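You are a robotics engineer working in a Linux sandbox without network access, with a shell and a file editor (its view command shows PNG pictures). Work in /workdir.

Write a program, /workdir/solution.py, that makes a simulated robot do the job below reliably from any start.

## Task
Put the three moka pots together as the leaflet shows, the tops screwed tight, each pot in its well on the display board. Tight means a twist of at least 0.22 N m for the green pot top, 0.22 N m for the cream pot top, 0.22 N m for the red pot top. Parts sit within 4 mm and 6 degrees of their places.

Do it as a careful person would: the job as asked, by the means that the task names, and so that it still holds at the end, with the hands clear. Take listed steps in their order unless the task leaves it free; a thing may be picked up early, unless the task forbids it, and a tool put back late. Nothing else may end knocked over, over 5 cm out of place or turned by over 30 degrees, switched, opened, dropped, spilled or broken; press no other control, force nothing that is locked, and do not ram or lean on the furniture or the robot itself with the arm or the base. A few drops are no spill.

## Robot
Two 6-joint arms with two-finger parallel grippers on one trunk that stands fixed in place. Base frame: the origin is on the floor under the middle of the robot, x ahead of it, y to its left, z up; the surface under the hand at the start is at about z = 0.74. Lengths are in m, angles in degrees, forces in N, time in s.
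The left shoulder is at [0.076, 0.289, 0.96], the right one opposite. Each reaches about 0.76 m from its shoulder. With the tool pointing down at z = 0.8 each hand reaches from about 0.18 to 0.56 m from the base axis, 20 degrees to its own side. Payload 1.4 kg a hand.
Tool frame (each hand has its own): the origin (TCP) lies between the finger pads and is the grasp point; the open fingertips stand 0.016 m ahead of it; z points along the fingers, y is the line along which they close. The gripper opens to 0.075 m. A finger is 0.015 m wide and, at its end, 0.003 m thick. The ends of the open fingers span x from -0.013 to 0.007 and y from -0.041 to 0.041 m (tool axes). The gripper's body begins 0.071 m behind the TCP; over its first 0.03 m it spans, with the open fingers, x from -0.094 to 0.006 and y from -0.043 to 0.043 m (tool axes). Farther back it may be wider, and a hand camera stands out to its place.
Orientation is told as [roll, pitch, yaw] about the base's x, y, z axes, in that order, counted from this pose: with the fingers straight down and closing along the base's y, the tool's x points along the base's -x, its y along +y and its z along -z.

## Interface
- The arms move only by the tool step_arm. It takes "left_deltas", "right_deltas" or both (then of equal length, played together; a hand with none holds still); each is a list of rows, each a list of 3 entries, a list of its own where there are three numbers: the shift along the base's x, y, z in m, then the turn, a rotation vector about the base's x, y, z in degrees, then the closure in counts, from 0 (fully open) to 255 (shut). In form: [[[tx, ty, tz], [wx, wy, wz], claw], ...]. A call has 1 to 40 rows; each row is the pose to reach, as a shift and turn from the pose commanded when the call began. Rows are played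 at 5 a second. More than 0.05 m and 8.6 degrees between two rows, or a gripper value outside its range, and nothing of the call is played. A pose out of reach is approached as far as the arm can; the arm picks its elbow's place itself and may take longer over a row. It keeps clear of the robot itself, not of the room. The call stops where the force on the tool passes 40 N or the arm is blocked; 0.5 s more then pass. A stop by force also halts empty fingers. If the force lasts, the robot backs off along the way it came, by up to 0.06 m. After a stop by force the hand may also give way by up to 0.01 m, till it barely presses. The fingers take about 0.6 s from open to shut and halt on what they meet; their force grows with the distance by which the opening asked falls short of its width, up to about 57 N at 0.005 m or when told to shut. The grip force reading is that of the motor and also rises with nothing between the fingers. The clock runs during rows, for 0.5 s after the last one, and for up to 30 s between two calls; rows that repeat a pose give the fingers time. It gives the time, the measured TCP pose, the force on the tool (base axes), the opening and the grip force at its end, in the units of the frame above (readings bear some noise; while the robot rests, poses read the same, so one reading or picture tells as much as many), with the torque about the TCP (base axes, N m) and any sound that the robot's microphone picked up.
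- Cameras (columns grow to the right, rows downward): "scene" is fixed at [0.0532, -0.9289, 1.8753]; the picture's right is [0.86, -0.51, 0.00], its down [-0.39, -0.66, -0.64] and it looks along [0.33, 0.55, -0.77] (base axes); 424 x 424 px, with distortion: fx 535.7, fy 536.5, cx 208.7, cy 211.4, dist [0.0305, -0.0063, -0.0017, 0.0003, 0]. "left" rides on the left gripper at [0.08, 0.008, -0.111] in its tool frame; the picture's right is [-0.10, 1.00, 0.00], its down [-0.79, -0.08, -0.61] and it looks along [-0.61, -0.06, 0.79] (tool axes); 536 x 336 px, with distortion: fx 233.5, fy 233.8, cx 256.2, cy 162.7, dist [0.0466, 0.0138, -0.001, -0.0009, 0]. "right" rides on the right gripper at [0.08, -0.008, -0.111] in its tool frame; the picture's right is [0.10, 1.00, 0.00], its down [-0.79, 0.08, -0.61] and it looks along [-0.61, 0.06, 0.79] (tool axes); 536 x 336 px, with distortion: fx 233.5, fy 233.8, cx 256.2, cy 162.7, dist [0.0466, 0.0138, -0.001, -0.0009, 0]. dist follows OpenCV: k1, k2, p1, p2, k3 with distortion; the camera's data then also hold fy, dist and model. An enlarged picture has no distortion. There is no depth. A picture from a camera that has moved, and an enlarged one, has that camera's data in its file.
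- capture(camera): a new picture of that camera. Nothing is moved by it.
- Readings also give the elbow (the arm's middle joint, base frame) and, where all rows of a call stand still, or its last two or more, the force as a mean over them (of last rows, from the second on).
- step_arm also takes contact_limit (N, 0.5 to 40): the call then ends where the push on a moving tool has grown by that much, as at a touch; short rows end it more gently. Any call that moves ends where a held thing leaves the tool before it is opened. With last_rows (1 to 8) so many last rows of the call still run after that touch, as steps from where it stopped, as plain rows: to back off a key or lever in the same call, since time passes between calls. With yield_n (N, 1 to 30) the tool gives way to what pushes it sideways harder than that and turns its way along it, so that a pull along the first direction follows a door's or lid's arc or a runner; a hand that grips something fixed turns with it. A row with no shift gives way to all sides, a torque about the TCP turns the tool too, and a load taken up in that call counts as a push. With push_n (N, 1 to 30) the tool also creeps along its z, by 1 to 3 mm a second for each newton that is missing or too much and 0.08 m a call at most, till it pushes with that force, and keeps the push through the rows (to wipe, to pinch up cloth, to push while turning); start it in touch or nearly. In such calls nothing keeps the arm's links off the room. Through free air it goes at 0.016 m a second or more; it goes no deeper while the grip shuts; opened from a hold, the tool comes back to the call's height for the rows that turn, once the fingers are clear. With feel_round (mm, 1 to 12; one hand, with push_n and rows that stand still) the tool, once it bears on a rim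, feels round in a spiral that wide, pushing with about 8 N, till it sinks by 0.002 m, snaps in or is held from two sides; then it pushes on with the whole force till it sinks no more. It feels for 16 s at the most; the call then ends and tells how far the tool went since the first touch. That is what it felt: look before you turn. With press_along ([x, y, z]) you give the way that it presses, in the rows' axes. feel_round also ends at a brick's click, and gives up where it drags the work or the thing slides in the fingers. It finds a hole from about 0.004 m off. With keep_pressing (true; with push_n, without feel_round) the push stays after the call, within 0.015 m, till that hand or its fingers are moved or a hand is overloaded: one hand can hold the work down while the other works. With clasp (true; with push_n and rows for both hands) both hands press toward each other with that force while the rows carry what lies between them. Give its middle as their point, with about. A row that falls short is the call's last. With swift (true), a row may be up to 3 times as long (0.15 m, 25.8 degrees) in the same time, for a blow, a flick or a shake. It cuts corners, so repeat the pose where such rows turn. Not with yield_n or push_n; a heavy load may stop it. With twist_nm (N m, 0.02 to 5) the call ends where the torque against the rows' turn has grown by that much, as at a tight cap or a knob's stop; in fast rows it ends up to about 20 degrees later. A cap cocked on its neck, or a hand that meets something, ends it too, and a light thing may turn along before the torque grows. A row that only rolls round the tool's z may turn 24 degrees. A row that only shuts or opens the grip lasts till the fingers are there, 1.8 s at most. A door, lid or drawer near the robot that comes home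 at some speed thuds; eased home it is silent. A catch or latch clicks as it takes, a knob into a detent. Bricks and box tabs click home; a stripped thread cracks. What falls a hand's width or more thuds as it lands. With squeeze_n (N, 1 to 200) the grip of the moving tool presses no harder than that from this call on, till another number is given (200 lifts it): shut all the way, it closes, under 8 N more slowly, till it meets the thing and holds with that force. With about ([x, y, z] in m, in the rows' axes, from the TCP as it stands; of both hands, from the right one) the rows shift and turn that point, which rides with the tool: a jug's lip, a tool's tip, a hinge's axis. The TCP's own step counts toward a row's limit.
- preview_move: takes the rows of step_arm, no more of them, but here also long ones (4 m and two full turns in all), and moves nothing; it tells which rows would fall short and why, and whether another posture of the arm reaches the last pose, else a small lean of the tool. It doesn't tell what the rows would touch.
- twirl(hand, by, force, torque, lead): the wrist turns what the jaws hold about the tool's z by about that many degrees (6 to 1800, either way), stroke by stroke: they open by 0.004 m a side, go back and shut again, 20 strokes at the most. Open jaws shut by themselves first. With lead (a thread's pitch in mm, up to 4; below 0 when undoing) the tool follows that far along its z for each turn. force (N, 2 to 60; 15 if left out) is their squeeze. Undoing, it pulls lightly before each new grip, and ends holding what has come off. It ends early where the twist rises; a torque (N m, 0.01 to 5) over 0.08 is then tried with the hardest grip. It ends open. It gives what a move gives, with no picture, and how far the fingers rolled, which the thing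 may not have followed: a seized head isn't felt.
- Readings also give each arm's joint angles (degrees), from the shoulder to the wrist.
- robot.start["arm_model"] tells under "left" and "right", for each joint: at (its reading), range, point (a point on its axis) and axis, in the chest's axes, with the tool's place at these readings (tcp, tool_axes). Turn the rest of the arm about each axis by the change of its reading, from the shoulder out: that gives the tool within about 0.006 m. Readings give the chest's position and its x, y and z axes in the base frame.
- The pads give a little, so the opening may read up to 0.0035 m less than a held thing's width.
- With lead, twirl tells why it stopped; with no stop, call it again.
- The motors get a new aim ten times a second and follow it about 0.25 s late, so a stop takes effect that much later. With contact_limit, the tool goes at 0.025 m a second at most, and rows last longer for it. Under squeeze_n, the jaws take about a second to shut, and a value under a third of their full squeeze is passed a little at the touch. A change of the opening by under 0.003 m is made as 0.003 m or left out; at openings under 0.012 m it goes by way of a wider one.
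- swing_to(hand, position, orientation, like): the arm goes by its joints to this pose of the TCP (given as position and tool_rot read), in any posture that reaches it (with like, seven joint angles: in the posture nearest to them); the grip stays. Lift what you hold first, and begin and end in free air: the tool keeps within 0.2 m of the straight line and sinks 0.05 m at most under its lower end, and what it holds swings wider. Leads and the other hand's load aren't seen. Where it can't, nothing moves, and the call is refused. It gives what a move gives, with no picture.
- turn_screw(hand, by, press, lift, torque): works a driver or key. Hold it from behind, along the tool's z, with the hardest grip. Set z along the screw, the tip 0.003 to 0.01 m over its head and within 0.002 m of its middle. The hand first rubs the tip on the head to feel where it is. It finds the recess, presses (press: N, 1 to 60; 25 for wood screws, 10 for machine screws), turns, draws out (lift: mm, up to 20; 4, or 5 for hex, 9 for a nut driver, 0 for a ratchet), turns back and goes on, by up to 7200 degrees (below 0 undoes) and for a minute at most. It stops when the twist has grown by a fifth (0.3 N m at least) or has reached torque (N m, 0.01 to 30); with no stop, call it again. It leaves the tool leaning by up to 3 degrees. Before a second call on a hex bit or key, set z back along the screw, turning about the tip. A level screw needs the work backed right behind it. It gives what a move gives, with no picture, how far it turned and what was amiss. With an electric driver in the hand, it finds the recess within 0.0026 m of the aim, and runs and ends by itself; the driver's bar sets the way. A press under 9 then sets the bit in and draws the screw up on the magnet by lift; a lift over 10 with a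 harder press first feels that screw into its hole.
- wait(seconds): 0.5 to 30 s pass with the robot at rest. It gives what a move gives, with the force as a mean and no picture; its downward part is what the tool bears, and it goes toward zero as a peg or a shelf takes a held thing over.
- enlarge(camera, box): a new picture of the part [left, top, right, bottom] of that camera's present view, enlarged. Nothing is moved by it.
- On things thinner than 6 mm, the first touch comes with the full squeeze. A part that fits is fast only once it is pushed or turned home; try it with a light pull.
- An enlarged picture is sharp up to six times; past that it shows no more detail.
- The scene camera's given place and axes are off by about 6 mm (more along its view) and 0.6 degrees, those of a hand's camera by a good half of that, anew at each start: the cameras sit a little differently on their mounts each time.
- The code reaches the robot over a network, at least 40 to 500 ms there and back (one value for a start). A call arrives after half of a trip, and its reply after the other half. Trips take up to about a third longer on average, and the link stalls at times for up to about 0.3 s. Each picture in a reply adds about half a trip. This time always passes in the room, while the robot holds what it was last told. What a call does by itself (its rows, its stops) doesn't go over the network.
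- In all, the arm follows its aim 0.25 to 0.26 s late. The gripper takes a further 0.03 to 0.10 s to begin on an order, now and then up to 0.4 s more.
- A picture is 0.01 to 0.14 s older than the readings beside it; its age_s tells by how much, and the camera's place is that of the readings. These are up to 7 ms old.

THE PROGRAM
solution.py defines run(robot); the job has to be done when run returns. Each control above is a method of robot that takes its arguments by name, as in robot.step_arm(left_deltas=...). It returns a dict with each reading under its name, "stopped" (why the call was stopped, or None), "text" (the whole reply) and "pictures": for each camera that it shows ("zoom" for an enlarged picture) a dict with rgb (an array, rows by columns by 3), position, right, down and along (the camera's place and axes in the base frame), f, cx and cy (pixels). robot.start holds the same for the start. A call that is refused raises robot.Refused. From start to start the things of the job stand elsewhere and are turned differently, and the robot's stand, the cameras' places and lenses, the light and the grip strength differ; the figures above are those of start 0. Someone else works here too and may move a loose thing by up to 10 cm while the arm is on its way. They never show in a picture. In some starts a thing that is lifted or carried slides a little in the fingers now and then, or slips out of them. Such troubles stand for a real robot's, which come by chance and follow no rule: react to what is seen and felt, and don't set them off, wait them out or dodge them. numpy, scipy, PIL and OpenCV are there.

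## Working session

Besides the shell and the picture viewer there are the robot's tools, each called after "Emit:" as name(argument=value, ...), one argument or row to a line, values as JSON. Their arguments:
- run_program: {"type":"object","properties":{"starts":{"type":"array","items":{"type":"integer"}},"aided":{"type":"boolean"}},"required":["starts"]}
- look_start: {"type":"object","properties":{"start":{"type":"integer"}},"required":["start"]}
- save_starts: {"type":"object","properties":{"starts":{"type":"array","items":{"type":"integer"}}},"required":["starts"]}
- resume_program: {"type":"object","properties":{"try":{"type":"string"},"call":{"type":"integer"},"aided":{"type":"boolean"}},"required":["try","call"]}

Start 0 reads:
t: 0.0
left_position: [0.3224, 0.0914, 0.9588]
left_tool_rot: [0.2, -0.4, -0.3]
left_contact_force: [-1.1, 0.0, 0.6]
left_torque: [-0.02, -0.01, 0.02]
left_finger_gap: 0.0751
left_gripper_force: 0.0
left_joint angles: [34.4, 21.7, 0.0, 83.4, 74.7, 90.3, 34.2]
left_elbow: [0.157, 0.2331, 1.2051]
right_position: [0.2763, -0.1873, 1.0163]
right_tool_rot: [0.2, 0.0, 0.2]
right_contact_force: [-1.1, -0.8, -0.9]
right_torque: [0.0, -0.02, 0.03]
right_finger_gap: 0.0751
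right_gripper_force: 0.1
right_joint angles: [23.3, 2.9, 0.0, 93.4, 83.6, 89.8, 23.2]
right_elbow: [0.091, -0.287, 1.2242]
chest position: [-0.0, 0.0001, 0.9601]
chest axes: [[1.0, 0.0, 0.0], [0.0, 1.0, 0.0], [0.0, 0.0, 1.0]]
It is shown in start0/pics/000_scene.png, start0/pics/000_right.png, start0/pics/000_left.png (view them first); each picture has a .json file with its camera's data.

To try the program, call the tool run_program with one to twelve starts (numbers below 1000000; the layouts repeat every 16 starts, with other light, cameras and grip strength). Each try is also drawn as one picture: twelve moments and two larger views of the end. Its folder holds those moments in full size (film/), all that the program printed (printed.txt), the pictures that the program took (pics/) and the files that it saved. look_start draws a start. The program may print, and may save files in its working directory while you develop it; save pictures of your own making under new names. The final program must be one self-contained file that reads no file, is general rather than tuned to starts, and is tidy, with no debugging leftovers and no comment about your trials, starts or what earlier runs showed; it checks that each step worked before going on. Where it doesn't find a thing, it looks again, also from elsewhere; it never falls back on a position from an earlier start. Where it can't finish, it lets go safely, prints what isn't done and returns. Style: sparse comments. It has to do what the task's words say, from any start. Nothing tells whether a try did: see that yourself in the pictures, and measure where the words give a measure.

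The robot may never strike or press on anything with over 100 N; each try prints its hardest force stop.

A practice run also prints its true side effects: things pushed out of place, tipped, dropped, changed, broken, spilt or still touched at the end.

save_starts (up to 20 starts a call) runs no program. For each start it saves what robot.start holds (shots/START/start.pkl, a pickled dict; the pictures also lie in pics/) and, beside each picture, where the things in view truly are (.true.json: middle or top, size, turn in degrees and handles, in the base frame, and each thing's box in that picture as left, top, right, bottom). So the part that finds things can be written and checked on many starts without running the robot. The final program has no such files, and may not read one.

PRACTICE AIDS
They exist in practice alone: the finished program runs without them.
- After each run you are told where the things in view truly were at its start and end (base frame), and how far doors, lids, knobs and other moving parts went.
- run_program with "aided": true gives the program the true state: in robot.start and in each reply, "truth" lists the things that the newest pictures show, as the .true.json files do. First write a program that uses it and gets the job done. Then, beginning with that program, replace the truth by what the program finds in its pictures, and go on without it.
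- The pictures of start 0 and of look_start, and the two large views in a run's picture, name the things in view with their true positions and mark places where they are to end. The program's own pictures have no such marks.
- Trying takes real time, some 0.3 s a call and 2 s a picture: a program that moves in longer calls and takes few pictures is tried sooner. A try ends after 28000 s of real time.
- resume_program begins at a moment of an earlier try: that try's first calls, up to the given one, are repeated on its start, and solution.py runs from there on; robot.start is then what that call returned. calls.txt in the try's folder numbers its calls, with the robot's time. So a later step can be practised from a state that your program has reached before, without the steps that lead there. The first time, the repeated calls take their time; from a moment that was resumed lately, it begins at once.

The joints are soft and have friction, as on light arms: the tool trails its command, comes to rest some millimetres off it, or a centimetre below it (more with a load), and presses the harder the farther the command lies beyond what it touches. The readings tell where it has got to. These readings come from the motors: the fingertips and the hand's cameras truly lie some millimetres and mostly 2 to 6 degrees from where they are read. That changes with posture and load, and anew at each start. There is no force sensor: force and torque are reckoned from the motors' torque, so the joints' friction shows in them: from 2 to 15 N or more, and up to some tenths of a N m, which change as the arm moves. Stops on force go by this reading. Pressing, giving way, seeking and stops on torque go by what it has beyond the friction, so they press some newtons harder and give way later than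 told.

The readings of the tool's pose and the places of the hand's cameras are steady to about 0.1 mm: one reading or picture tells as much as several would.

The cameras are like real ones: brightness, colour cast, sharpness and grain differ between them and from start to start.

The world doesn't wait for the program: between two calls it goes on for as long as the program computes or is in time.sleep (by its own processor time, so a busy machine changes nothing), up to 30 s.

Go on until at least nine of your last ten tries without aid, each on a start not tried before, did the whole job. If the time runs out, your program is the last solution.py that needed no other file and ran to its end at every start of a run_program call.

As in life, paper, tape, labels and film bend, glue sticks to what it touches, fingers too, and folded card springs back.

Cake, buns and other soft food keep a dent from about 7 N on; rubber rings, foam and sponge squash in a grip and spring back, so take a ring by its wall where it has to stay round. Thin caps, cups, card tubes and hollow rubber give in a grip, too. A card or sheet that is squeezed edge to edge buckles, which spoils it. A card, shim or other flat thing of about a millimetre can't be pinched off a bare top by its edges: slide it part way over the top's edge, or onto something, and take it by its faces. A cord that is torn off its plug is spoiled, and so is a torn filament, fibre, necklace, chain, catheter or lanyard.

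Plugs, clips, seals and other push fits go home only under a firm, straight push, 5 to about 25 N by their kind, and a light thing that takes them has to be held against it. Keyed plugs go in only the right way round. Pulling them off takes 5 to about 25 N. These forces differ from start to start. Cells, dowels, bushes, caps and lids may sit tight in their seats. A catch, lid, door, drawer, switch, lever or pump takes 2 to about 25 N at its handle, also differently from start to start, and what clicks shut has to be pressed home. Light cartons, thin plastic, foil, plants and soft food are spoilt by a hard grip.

```bash
cd /workdir && ls -laR . | head -50 && cat start0/pics/*.json; nproc; free -g; python3 -c "import sys, numpy, scipy, cv2, PIL; print(sys.version, numpy.__version__, scipy.__version__, cv2.__version__, PIL.__version__)"; pip list 2>/dev/null
```

```text
.:
total 16
drwxr-xr-x  4 agent agent 4096 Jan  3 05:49 .
drwxr-xr-x 22 root  root  4096 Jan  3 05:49 ..
drwxr-xr-x  2 agent agent 4096 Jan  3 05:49 pics
drwxr-xr-x  3 agent agent 4096 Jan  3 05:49 start0

./pics:
total 8
drwxr-xr-x 2 agent agent 4096 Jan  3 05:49 .
drwxr-xr-x 4 agent agent 4096 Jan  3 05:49 ..

./start0:
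total 12
drwxr-xr-x 3 agent agent 4096 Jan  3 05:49 .
drwxr-xr-x 4 agent agent 4096 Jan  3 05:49 ..
drwxr-xr-x 2 agent agent 4096 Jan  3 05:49 pics

./start0/pics:
total 876
drwxr-xr-x 2 agent agent   4096 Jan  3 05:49 .
drwxr-xr-x 3 agent agent   4096 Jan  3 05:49 ..
-rw-r--r-- 1 agent agent    276 Jan  1  1970 000_left.json
-rw-r--r-- 1 agent agent 272890 Jan  1  1970 000_left.png
-rw-r--r-- 1 agent agent    276 Jan  1  1970 000_right.json
-rw-r--r-- 1 agent agent 276637 Jan  1  1970 000_right.png
-rw-r--r-- 1 agent agent    274 Jan  1  1970 000_scene.json
-rw-r--r-- 1 agent agent 320995 Jan  1  1970 000_scene.png
{"position": [0.2418, 0.0999, 1.0693], "right": [0.1007, 0.995, 0.0041], "down": [0.7829, -0.0818, 0.6167], "along": [0.6139, -0.0589, -0.7872], "f": 233.5, "cx": 256.2, "cy": 162.7, "fy": 233.8, "dist": [0.0466, 0.0138, -0.001, -0.0009, 0], "model": "radial", "age_s": 0.023}{"position": [0.1959, -0.1957, 1.1274], "right": [-0.1019, 0.9948, 0.0043], "down": [0.7868, 0.0779, 0.6122], "along": [0.6087, 0.0658, -0.7906], "f": 233.5, "cx": 256.2, "cy": 162.7, "fy": 233.8, "dist": [0.0466, 0.0138, -0.001, -0.0009, 0], "model": "radial", "age_s": 0.03}{"position": [0.0532, -0.9289, 1.8753], "right": [0.8608, -0.509, 0.0], "down": [-0.3894, -0.6585, -0.644], "along": [0.3278, 0.5544, -0.765], "f": 535.7, "cx": 208.7, "cy": 211.4, "fy": 536.5, "dist": [0.0305, -0.0063, -0.0017, 0.0003, 0], "model": "radial", "age_s": 0.09}2
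               total        used        free      shared  buff/cache   available
Mem:               3           0           3           0           0           3
Swap:              0           0           0
3.13.15 (main, Aug  5 2026, 12:25:43) [GCC 15.3.0] 2.3.5 1.16.1 4.12.0 12.3.0
```

View /workdir/start0/pics/000_scene.png

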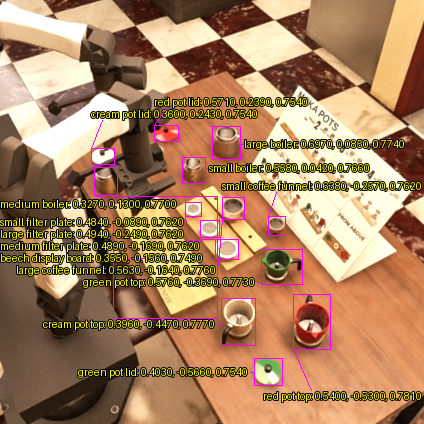

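View /workdir/start0/pics/000_right.png

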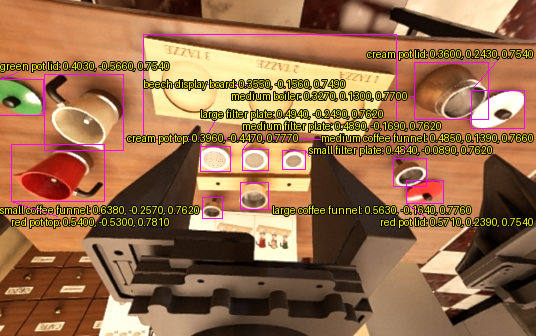

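View /workdir/start0/pics/000_left.png

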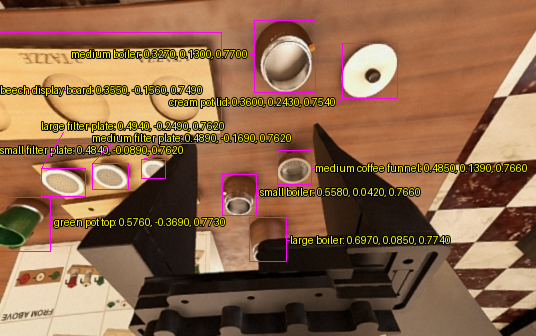

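Emit:
save_starts(
  starts=[0,1,2,3,4,5,6,7,8,9,10,11,12,13,14,15],
)

```text
shots/0: start.pkl, pics/000_scene.true.json, pics/000_right.true.json, pics/000_left.true.json
shots/1: start.pkl, pics/000_scene.true.json, pics/000_right.true.json, pics/000_left.true.json
shots/2: start.pkl, pics/000_scene.true.json, pics/000_right.true.json, pics/000_left.true.json
shots/3: start.pkl, pics/000_scene.true.json, pics/000_right.true.json, pics/000_left.true.json
shots/4: start.pkl, pics/000_scene.true.json, pics/000_right.true.json, pics/000_left.true.json
shots/5: start.pkl, pics/000_scene.true.json, pics/000_right.true.json, pics/000_left.true.json
shots/6: start.pkl, pics/000_scene.true.json, pics/000_right.true.json, pics/000_left.true.json
shots/7: start.pkl, pics/000_scene.true.json, pics/000_right.true.json, pics/000_left.true.json
shots/8: start.pkl, pics/000_scene.true.json, pics/000_right.true.json, pics/000_left.true.json
shots/9: start.pkl, pics/000_scene.true.json, pics/000_right.true.json, pics/000_left.true.json
shots/10: start.pkl, pics/000_scene.true.json, pics/000_right.true.json, pics/000_left.true.json
shots/11: start.pkl, pics/000_scene.true.json, pics/000_right.true.json, pics/000_left.true.json
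shots/12: start.pkl, pics/000_scene.true.json, pics/000_right.true.json, pics/000_left.true.json
shots/13: start.pkl, pics/000_scene.true.json, pics/000_right.true.json, pics/000_left.true.json
shots/14: start.pkl, pics/000_scene.true.json, pics/000_right.true.json, pics/000_left.true.json
shots/15: start.pkl, pics/000_scene.true.json, pics/000_right.true.json, pics/000_left.true.json
```

```bash
cd /workdir && ls shots/0 shots/0/pics && cat shots/0/pics/000_scene.true.json && echo && cat shots/0/pics/000_left.true.json && python3 -c "
import pickle, numpy as np
d=pickle.load(open('shots/0/start.pkl','rb'))
for k,v in d.items():
    if k=='pictures':
        for c,p in v.items():
            print(c,{a:(b.shape if hasattr(b,'shape') else b) for a,b in p.items()})
    else: print(k,repr(v))
"
```

```text
shots/0:
pics
start.pkl

shots/0/pics:
000_left.json
000_left.png
000_left.true.json
000_right.json
000_right.png
000_right.true.json
000_scene.json
000_scene.png
000_scene.true.json
{"time_s": 0.0, "things": [{"name": "beech display board", "centre": [0.355, -0.156, 0.749], "size": [0.38, 0.12, 0.019], "yaw": -93.0, "tilt": 0, "foot_top_z": [0.74, 0.759], "box": [113, 196, 217, 318]}, {"name": "small boiler", "centre": [0.558, 0.042, 0.766], "size": [0.064, 0.064, 0.052], "yaw": -31.0, "tilt": 0, "foot_top_z": [0.74, 0.792], "box": [182, 157, 205, 183]}, {"name": "small coffee funnel", "centre": [0.638, -0.257, 0.762], "size": [0.045, 0.045, 0.044], "yaw": -94.0, "tilt": 0, "foot_top_z": [0.74, 0.784], "box": [268, 216, 285, 235]}, {"name": "small filter plate", "centre": [0.484, -0.089, 0.762], "size": [0.046, 0.046, 0.008], "yaw": -87.0, "tilt": 0, "foot_top_z": [0.758, 0.765], "box": [185, 202, 201, 216]}, {"name": "green pot lid", "centre": [0.403, -0.566, 0.754],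 "size": [0.061, 0.061, 0.029], "yaw": 165.0, "tilt": 0, "foot_top_z": [0.74, 0.769], "box": [254, 358, 282, 385]}, {"name": "medium boiler", "centre": [0.327, 0.13, 0.77], "size": [0.074, 0.074, 0.06], "yaw": -156.0, "tilt": 0, "foot_top_z": [0.74, 0.8], "box": [94, 167, 117, 195]}, {"name": "medium coffee funnel", "centre": [0.485, 0.139, 0.766], "size": [0.052, 0.052, 0.052], "yaw": -80.0, "tilt": 0, "foot_top_z": [0.74, 0.792]}, {"name": "medium filter plate", "centre": [0.489, -0.169, 0.762], "size": [0.053, 0.053, 0.008], "yaw": -87.0, "tilt": 0, "foot_top_z": [0.758, 0.765], "box": [200, 220, 219, 237]}, {"name": "cream pot lid", "centre": [0.36, 0.243, 0.754], "size": [0.068, 0.068, 0.029], "yaw": -81.0, "tilt": 0, "foot_top_z": [0.74, 0.769], "box": [91, 148, 114, 164]}, {"name": "large boiler", "centre": [0.697, 0.085, 0.774], "size": [0.084, 0.084, 0.068], "yaw": 73.0, "tilt": 0, "foot_top_z": [0.74, 0.808], "box": [212, 126, 240, 159]}, {"name": "large coffee funnel", "centre": [0.563, -0.164, 0.776], "size": [0.059, 0.059, 0.06], "yaw": -87.0, "tilt": 0, "foot_top_z": [0.746, 0.806], "box": [222, 197, 244, 219]}, {"name": "large filter plate", "centre": [0.494, -0.249, 0.762], "size": [0.06, 0.06, 0.008], "yaw": -87.0, "tilt": 0, "foot_top_z": [0.758, 0.765], "box": [215, 239, 238, 259]}, {"name": "red pot lid", "centre": [0.571, 0.239, 0.754], "size": [0.075, 0.075, 0.029], "yaw": -96.0, "tilt": 0, "foot_top_z": [0.74, 0.769], "box": [154, 125, 178, 141]}, {"name": "green pot top", "centre": [0.576, -0.369, 0.773], "size": [0.105, 0.061, 0.066], "yaw": -26.0, "tilt": 0, "foot_top_z": [0.74, 0.806], "box": [261, 249, 302, 284]}, {"name": "cream pot top", "centre": [0.396, -0.447, 0.777], "size": [0.112, 0.068, 0.074], "yaw": -156.0, "tilt": 0, "foot_top_z":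 [0.74, 0.814], "box": [221, 298, 255, 345]}, {"name": "red pot top", "centre": [0.54, -0.53, 0.781], "size": [0.119, 0.075, 0.082], "yaw": 58.0, "tilt": 0, "foot_top_z": [0.74, 0.822], "box": [293, 294, 330, 349]}]}
{"time_s": 0.0, "things": [{"name": "beech display board", "centre": [0.355, -0.156, 0.749], "size": [0.38, 0.12, 0.019], "yaw": -93.0, "tilt": 0, "foot_top_z": [0.74, 0.759], "box": [-50, 32, 221, 143]}, {"name": "small boiler", "centre": [0.558, 0.042, 0.766], "size": [0.064, 0.064, 0.052], "yaw": -31.0, "tilt": 0, "foot_top_z": [0.74, 0.792], "box": [222, 174, 256, 215]}, {"name": "small coffee funnel", "centre": [0.638, -0.257, 0.762], "size": [0.045, 0.045, 0.044], "yaw": -94.0, "tilt": 0, "foot_top_z": [0.74, 0.784]}, {"name": "small filter plate", "centre": [0.484, -0.089, 0.762], "size": [0.046, 0.046, 0.008], "yaw": -87.0, "tilt": 0, "foot_top_z": [0.758, 0.765], "box": [141, 159, 165, 178]}, {"name": "green pot lid", "centre": [0.403, -0.566, 0.754], "size": [0.061, 0.061, 0.029], "yaw": 165.0, "tilt": 0, "foot_top_z": [0.74, 0.769]}, {"name": "medium boiler", "centre": [0.327, 0.13, 0.77], "size": [0.074, 0.074, 0.06], "yaw": -156.0, "tilt": 0, "foot_top_z": [0.74, 0.8], "box": [254, 20, 315, 92]}, {"name": "medium coffee funnel", "centre": [0.485, 0.139, 0.766], "size": [0.052, 0.052, 0.052], "yaw": -80.0, "tilt": 0, "foot_top_z": [0.74, 0.792], "box": [277, 150, 311, 184]}, {"name": "medium filter plate", "centre": [0.489, -0.169, 0.762], "size": [0.053, 0.053, 0.008], "yaw": -87.0, "tilt": 0, "foot_top_z": [0.758, 0.765], "box": [92, 163, 128, 189]}, {"name": "cream pot lid", "centre": [0.36, 0.243, 0.754], "size": [0.068, 0.068, 0.029], "yaw": -81.0, "tilt": 0, "foot_top_z": [0.74, 0.769], "box": [342, 43, 397, 98]}, {"name": "large boiler", "centre":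 [0.697, 0.085, 0.774], "size": [0.084, 0.084, 0.068], "yaw": 73.0, "tilt": 0, "foot_top_z": [0.74, 0.808], "box": [249, 217, 286, 261]}, {"name": "large coffee funnel", "centre": [0.563, -0.164, 0.776], "size": [0.059, 0.059, 0.06], "yaw": -87.0, "tilt": 0, "foot_top_z": [0.746, 0.806]}, {"name": "large filter plate", "centre": [0.494, -0.249, 0.762], "size": [0.06, 0.06, 0.008], "yaw": -87.0, "tilt": 0, "foot_top_z": [0.758, 0.765], "box": [41, 168, 85, 196]}, {"name": "red pot lid", "centre": [0.571, 0.239, 0.754], "size": [0.075, 0.075, 0.029], "yaw": -96.0, "tilt": 0, "foot_top_z": [0.74, 0.769]}, {"name": "green pot top", "centre": [0.576, -0.369, 0.773], "size": [0.105, 0.061, 0.066], "yaw": -26.0, "tilt": 0, "foot_top_z": [0.74, 0.806], "box": [-24, 197, 50, 251]}, {"name": "cream pot top", "centre": [0.396, -0.447, 0.777], "size": [0.112, 0.068, 0.074], "yaw": -156.0, "tilt": 0, "foot_top_z": [0.74, 0.814]}, {"name": "red pot top", "centre": [0.54, -0.53, 0.781], "size": [0.119, 0.075, 0.082], "yaw": 58.0, "tilt": 0, "foot_top_z": [0.74, 0.822]}]}stopped None
text 't: 0.0\nleft_position: [0.3224, 0.0914, 0.9588]\nleft_tool_rot: [0.2, -0.4, -0.3]\nleft_contact_force: [-1.1, 0.0, 0.6]\nleft_torque: [-0.02, -0.01, 0.02]\nleft_finger_gap: 0.0751\nleft_gripper_force: 0.0\nleft_joint angles: [34.4, 21.7, 0.0, 83.4, 74.7, 90.3, 34.2]\nleft_elbow: [0.157, 0.2331, 1.2051]\nright_position: [0.2763, -0.1873, 1.0163]\nright_tool_rot: [0.2, 0.0, 0.2]\nright_contact_force: [-1.1, -0.8, -0.9]\nright_torque: [0.0, -0.02, 0.03]\nright_finger_gap: 0.0751\nright_gripper_force: 0.1\nright_joint angles: [23.3, 2.9, 0.0, 93.4, 83.6, 89.8, 23.2]\nright_elbow: [0.091, -0.287, 1.2242]\nchest position: [-0.0, 0.0001, 0.9601]\nchest axes: [[1.0, 0.0, 0.0], [0.0, 1.0, 0.0], [0.0, 0.0, 1.0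]]'
t 0.0
left_position [0.3224, 0.0914, 0.9588]
left_tool_rot [0.2, -0.4, -0.3]
left_contact_force [-1.1, 0.0, 0.6]
left_torque [-0.02, -0.01, 0.02]
left_finger_gap 0.0751
left_gripper_force 0.0
left_joint angles [34.4, 21.7, 0.0, 83.4, 74.7, 90.3, 34.2]
left_elbow [0.157, 0.2331, 1.2051]
right_position [0.2763, -0.1873, 1.0163]
right_tool_rot [0.2, 0.0, 0.2]
right_contact_force [-1.1, -0.8, -0.9]
right_torque [0.0, -0.02, 0.03]
right_finger_gap 0.0751
right_gripper_force 0.1
right_joint angles [23.3, 2.9, 0.0, 93.4, 83.6, 89.8, 23.2]
right_elbow [0.091, -0.287, 1.2242]
chest position [-0.0, 0.0001, 0.9601]
chest axes [[1.0, 0.0, 0.0], [0.0, 1.0, 0.0], [0.0, 0.0, 1.0]]
scene {'position': (3,), 'right': (3,), 'down': (3,), 'along': (3,), 'f': 535.7, 'cx': 208.7, 'cy': 211.4, 'fy': 536.5, 'dist': (5,), 'model': 'radial', 'age_s': 0.09, 'rgb': (424, 424, 3)}
right {'position': (3,), 'right': (3,), 'down': (3,), 'along': (3,), 'f': 233.5, 'cx': 256.2, 'cy': 162.7, 'fy': 233.8, 'dist': (5,), 'model': 'radial', 'age_s': 0.03, 'rgb': (336, 536, 3)}
left {'position': (3,), 'right': (3,), 'down': (3,), 'along': (3,), 'f': 233.5, 'cx': 256.2, 'cy': 162.7, 'fy': 233.8, 'dist': (5,), 'model': 'radial', 'age_s': 0.023, 'rgb': (336, 536, 3)}
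arm_model {'left': {'at': [34.43, 21.71, 0.0, 83.37, 74.72, 90.34, 34.15], 'range': [[-148.0, 173.0], [-88.0, 118.0], [0.0, 0.0], [2.0, 175.0], [-88.0, 88.0], [2.0, 178.0], [-118.0, 118.0]], 'point': [[0.06, 0.3, -0.0409], [0.0765, 0.2887, 0.0], [0.0765, 0.2887, 0.0], [0.157, 0.2335, 0.2453], [0.365, 0.0909, 0.2395], [0.3978, 0.0684, 0.1656], [0.3655, 0.0909, 0.1302]], 'axis': [[0.0, 0.0, -1.0], [0.5654, 0.8248, 0.0], [0.0, 0.0, 0.0], [0.5654, 0.8248, 0.0], [0.5654, 0.8248, 0.0], [0.8248, -0.5654, 0.0034], [-0.0062, -0.003, 1.0]], 'slides': [False, False, False, False, False, False, False], 'tcp': [0.3223, 0.0915, -0.0011], 'tool_axes': [[-1.0, 0.0048, -0.0062], [0.0048, 1.0, 0.0031], [0.0062, 0.003, -1.0]]}, 'right': {'at': [23.31, 2.91, 0.0, 93.39, 83.62, 89.8, 23.15], 'range': [[-148.0, 173.0], [-88.0, 118.0], [0.0, 0.0], [2.0, 175.0], [-88.0, 88.0], [2.0, 178.0], [-118.0, 118.0]], 'point': [[0.06, -0.3, -0.0409], [0.0784, -0.2921, 0.0], [0.0784, -0.2921, 0.0], [0.0907, -0.2868, 0.2637], [0.3203, -0.1878, 0.2964], [0.3567, -0.1721, 0.2225], [0.3205, -0.1876, 0.1871]], 'axis': [[0.0, 0.0, 1.0], [-0.3957, 0.9184, 0.0], [0.0, 0.0, 0.0], [-0.3957, 0.9184, 0.0], [-0.3957, 0.9184, 0.0], [-0.9184, -0.3957, -0.0015], [0.0, 0.0038, -1.0]], 'slides': [False, False, False, False, False, False, False], 'tcp': [0.2765, -0.1873, 0.0561], 'tool_axes': [[-1.0, -0.0028, 0.0], [-0.0028, 1.0, 0.0038], [0.0, 0.0038, -1.0]]}}
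```

```bash
cd /workdir && mkdir -p tmp && python3 -c "
from PIL import Image
for g in range(4):
    im=Image.new('RGB',(1696,1696))
    for i in range(4):
        a=Image.open(f'shots/{g*4+i}/pics/000_scene.png').resize((848,848),Image.LANCZOS)
        im.paste(a,((i%2)*848,(i//2)*848))
    im.save(f'tmp/scenes{g}.png')
"
python3 -c "
import json
for s in range(16):
    print('---',s)
    for t in json.load(open(f'/workdir/shots/{s}/pics/000_scene.true.json'))['things']:
        print(' ',t['name'],t['centre'],t['size'],t['yaw'],t['tilt'],t['foot_top_z'],'' if 'box' in t else 'HID')
" | head -90
```

```text
--- 0
  beech display board [0.355, -0.156, 0.749] [0.38, 0.12, 0.019] -93.0 0 [0.74, 0.759] 
  small boiler [0.558, 0.042, 0.766] [0.064, 0.064, 0.052] -31.0 0 [0.74, 0.792] 
  small coffee funnel [0.638, -0.257, 0.762] [0.045, 0.045, 0.044] -94.0 0 [0.74, 0.784] 
  small filter plate [0.484, -0.089, 0.762] [0.046, 0.046, 0.008] -87.0 0 [0.758, 0.765] 
  green pot lid [0.403, -0.566, 0.754] [0.061, 0.061, 0.029] 165.0 0 [0.74, 0.769] 
  medium boiler [0.327, 0.13, 0.77] [0.074, 0.074, 0.06] -156.0 0 [0.74, 0.8] 
  medium coffee funnel [0.485, 0.139, 0.766] [0.052, 0.052, 0.052] -80.0 0 [0.74, 0.792] HID
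  medium filter plate [0.489, -0.169, 0.762] [0.053, 0.053, 0.008] -87.0 0 [0.758, 0.765] 
  cream pot lid [0.36, 0.243, 0.754] [0.068, 0.068, 0.029] -81.0 0 [0.74, 0.769] 
  large boiler [0.697, 0.085, 0.774] [0.084, 0.084, 0.068] 73.0 0 [0.74, 0.808] 
  large coffee funnel [0.563, -0.164, 0.776] [0.059, 0.059, 0.06] -87.0 0 [0.746, 0.806] 
  large filter plate [0.494, -0.249, 0.762] [0.06, 0.06, 0.008] -87.0 0 [0.758, 0.765] 
  red pot lid [0.571, 0.239, 0.754] [0.075, 0.075, 0.029] -96.0 0 [0.74, 0.769] 
  green pot top [0.576, -0.369, 0.773] [0.105, 0.061, 0.066] -26.0 0 [0.74, 0.806] 
  cream pot top [0.396, -0.447, 0.777] [0.112, 0.068, 0.074] -156.0 0 [0.74, 0.814] 
  red pot top [0.54, -0.53, 0.781] [0.119, 0.075, 0.082] 58.0 0 [0.74, 0.822] 
--- 1
  beech display board [0.323, -0.068, 0.749] [0.38, 0.12, 0.019] -92.0 0 [0.74, 0.759] 
  small boiler [0.308, 0.346, 0.766] [0.064, 0.064, 0.052] -130.0 0 [0.74, 0.792] 
  small coffee funnel [0.57, -0.132, 0.768] [0.045, 0.045, 0.044] -81.0 0 [0.746, 0.79] 
  small filter plate [0.473, 0.015, 0.762] [0.046, 0.046, 0.008] -81.0 0 [0.758, 0.765] 
  green pot lid [0.293, -0.462, 0.754] [0.061, 0.061, 0.029] 10.0 0 [0.74, 0.769] 
  medium boiler [0.521, 0.142, 0.77] [0.074, 0.074, 0.06] 164.0 0 [0.74, 0.8] 
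  medium coffee funnel [0.573, 0.027, 0.766] [0.052, 0.052, 0.052] -81.0 0 [0.74, 0.793] 
  medium filter plate [0.485, -0.064, 0.762] [0.053, 0.053, 0.008] -81.0 0 [0.758, 0.765] 
  cream pot lid [0.326, 0.207, 0.754] [0.068, 0.068, 0.029] 99.0 0 [0.74, 0.769] 
  large boiler [0.644, 0.191, 0.774] [0.084, 0.084, 0.068] 92.0 0 [0.74, 0.808] 
  large coffee funnel [0.558, -0.053, 0.776] [0.059, 0.059, 0.06] -81.0 0 [0.746, 0.806] 
  large filter plate [0.497, -0.143, 0.762] [0.06, 0.06, 0.008] -81.0 0 [0.758, 0.765] 
  red pot lid [0.548, 0.307, 0.754] [0.075, 0.075, 0.029] 36.0 0 [0.74, 0.769] 
  green pot top [0.561, -0.25, 0.773] [0.105, 0.061, 0.066] -7.0 0 [0.74, 0.806] 
  cream pot top [0.313, -0.339, 0.777] [0.112, 0.068, 0.074] 9.0 0 [0.74, 0.814] 
  red pot top [0.518, -0.401, 0.781] [0.119, 0.075, 0.082] -128.0 0 [0.74, 0.822] HID
--- 2
  beech display board [0.275, -0.024, 0.749] [0.38, 0.12, 0.019] -97.0 0 [0.74, 0.759] 
  small boiler [0.52, 0.265, 0.766] [0.064, 0.064, 0.052] -147.0 0 [0.74, 0.792] 
  small coffee funnel [0.532, -0.128, 0.762] [0.045, 0.045, 0.044] -98.0 0 [0.74, 0.784] 
  small filter plate [0.411, 0.06, 0.762] [0.046, 0.046, 0.008] -90.0 0 [0.758, 0.765] 
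  green pot lid [0.323, -0.436, 0.754] [0.061, 0.061, 0.029] 123.0 0 [0.74, 0.769] 
  medium boiler [0.241, 0.288, 0.77] [0.074, 0.074, 0.06] 76.0 0 [0.74, 0.8] 
  medium coffee funnel [0.519, 0.06, 0.766] [0.052, 0.052, 0.052] -94.0 0 [0.74, 0.792] 
  medium filter plate [0.411, -0.02, 0.762] [0.053, 0.053, 0.008] -90.0 0 [0.758, 0.765] 
  cream pot lid [0.221, 0.428, 0.754] [0.068, 0.068, 0.029] 100.0 0 [0.74, 0.769] 
  large boiler [0.372, 0.302, 0.774] [0.084, 0.084, 0.068] -81.0 0 [0.74, 0.808] 
  large coffee funnel [0.485, -0.02, 0.776] [0.059, 0.059, 0.06] -90.0 0 [0.746, 0.806] 
  large filter plate [0.411, -0.1, 0.762] [0.06, 0.06, 0.008] -90.0 0 [0.758, 0.765] 
  red pot lid [0.354, 0.427, 0.754] [0.075, 0.075, 0.029] -122.0 0 [0.74, 0.769] HID
  green pot top [0.435, -0.241, 0.773] [0.105, 0.061, 0.066] -4.0 0 [0.74, 0.806] 
  cream pot top [0.264, -0.3, 0.777] [0.112, 0.068, 0.074] 34.0 0 [0.74, 0.814] 
  red pot top [0.526, -0.375, 0.781] [0.119, 0.075, 0.082] -99.0 0 [0.74, 0.822] 
--- 3
  beech display board [0.358, -0.087, 0.749] [0.38, 0.12, 0.019] -92.0 0 [0.74, 0.759] 
  small boiler [0.502, 0.079, 0.766] [0.064, 0.064, 0.052] -117.0 0 [0.74, 0.792] 
  small coffee funnel [0.576, -0.196, 0.768] [0.045, 0.045, 0.044] -87.0 0 [0.746, 0.79] 
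  small filter plate [0.494, -0.04, 0.762] [0.046, 0.046, 0.008] -87.0 0 [0.758, 0.765] HID
  green pot lid [0.33, -0.544, 0.754] [0.061, 0.061, 0.029] 102.0 0 [0.74, 0.769] 
  medium boiler [0.335, 0.179, 0.77] [0.074, 0.074, 0.06] -117.0 0 [0.74, 0.8] 
  medium coffee funnel [0.604, 0.072, 0.766] [0.052, 0.052, 0.052] -59.0 0 [0.74, 0.792] 
  medium filter plate [0.498, -0.12, 0.762] [0.053, 0.053, 0.008] -87.0 0 [0.758, 0.765] 
  cream pot lid [0.339, 0.326, 0.754] [0.068, 0.068, 0.029] 18.0 0 [0.74, 0.769] 
  large boiler [0.49, 0.205, 0.774] [0.084, 0.084, 0.068] -99.0 0 [0.74, 0.808] 
  large coffee funnel [0.572, -0.117, 0.776] [0.059, 0.059, 0.06] -87.0 0 [0.746, 0.806] 
  large filter plate [0.502, -0.2, 0.762] [0.06, 0.06, 0.008] -87.0 0 [0.758, 0.765] 
  red pot lid [0.722, 0.218, 0.754] [0.075, 0.075, 0.029] 93.0 0 [0.74, 0.769] 
  green pot top [0.541, -0.306, 0.773] [0.105, 0.061, 0.066] 0.0 0 [0.74, 0.806] 
  cream pot top [0.445, -0.466, 0.777] [0.112, 0.068, 0.074] -79.0 0 [0.74, 0.814] 
  red pot top [0.627, -0.415, 0.781] [0.119, 0.075, 0.082] -33.0 0 [0.74, 0.822] 
--- 4
  beech display board [0.304, -0.147, 0.749] [0.38, 0.12, 0.019] -91.0 0 [0.74, 0.759] 
  small boiler [0.521, 0.077, 0.766] [0.064, 0.064, 0.052] -86.0 0 [0.74, 0.792] HID
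  small coffee funnel [0.535, -0.191, 0.768] [0.045, 0.045, 0.044] -92.0 0 [0.746, 0.79] 
  small filter plate [0.467, -0.029, 0.762] [0.046, 0.046, 0.008] -92.0 0 [0.758, 0.765] 
  green pot lid [0.396, -0.614, 0.754] [0.061, 0.061, 0.029] -80.0 0 [0.74, 0.769] 
  medium boiler [0.299, 0.13, 0.77] [0.074, 0.074, 0.06] -48.0 0 [0.74, 0.8] 
  medium coffee funnel [0.541, -0.031, 0.772] [0.052, 0.052, 0.052] -92.0 0 [0.746, 0.798] 
  medium filter plate [0.464, -0.109, 0.762] [0.053, 0.053, 0.008] -92.0 0 [0.758, 0.765] 
  cream pot lid [0.305, 0.3, 0.754] [0.068, 0.068, 0.029] -180.0 0 [0.74, 0.769] 
  large boiler [0.421, 0.189, 0.774] [0.084, 0.084, 0.068] -88.0 0 [0.74, 0.808] 
  large coffee funnel [0.538, -0.111, 0.776] [0.059, 0.059, 0.06] -92.0 0 [0.746, 0.806] 
  large filter plate [0.461, -0.189, 0.762] [0.06, 0.06, 0.008] -92.0 0 [0.758, 0.765] 
  red pot lid [0.472, 0.331, 0.754] [0.075, 0.075, 0.029] 97.0 0 [0.74, 0.769] 
  green pot top [0.462, -0.324, 0.773] [0.105, 0.061, 0.066] -32.0 0 [0.74, 0.806] 
  cream pot top [0.315, -0.439, 0.777] [0.112, 0.068, 0.074] 168.0 0 [0.74, 0.814] 
  red pot top [0.535, -0.494, 0.781] [0.119, 0.075, 0.082] -71.0 0 [0.74, 0.822] 
--- 5
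  beech display board [0.335, -0.109, 0.749] [0.38, 0.12, 0.019] -85.0 0 [0.74, 0.759] 
  small boiler [0.465, 0.115, 0.766] [0.064, 0.064, 0.052] -94.0 0 [0.74, 0.792] 
  small coffee funnel [0.562, -0.204, 0.762] [0.045, 0.045, 0.044] -66.0 0 [0.74, 0.784] 
  small filter plate [0.461, -0.04, 0.762] [0.046, 0.046, 0.008] -90.0 0 [0.758, 0.765] Traceback (most recent call last):
  File "<string>", line 6, in <module>
    print(' ',t['name'],t['centre'],t['size'],t['yaw'],t['tilt'],t['foot_top_z'],'' if 'box' in t else 'HID')
    ~~~~~^^^^^^^^^^^^^^^^^^^^^^^^^^^^^^^^^^^^^^^^^^^^^^^^^^^^^^^^^^^^^^^^^^^^^^^^^^^^^^^^^^^^^^^^^^^^^^^^^^^^
BrokenPipeError: [Errno 32] Broken pipe
```

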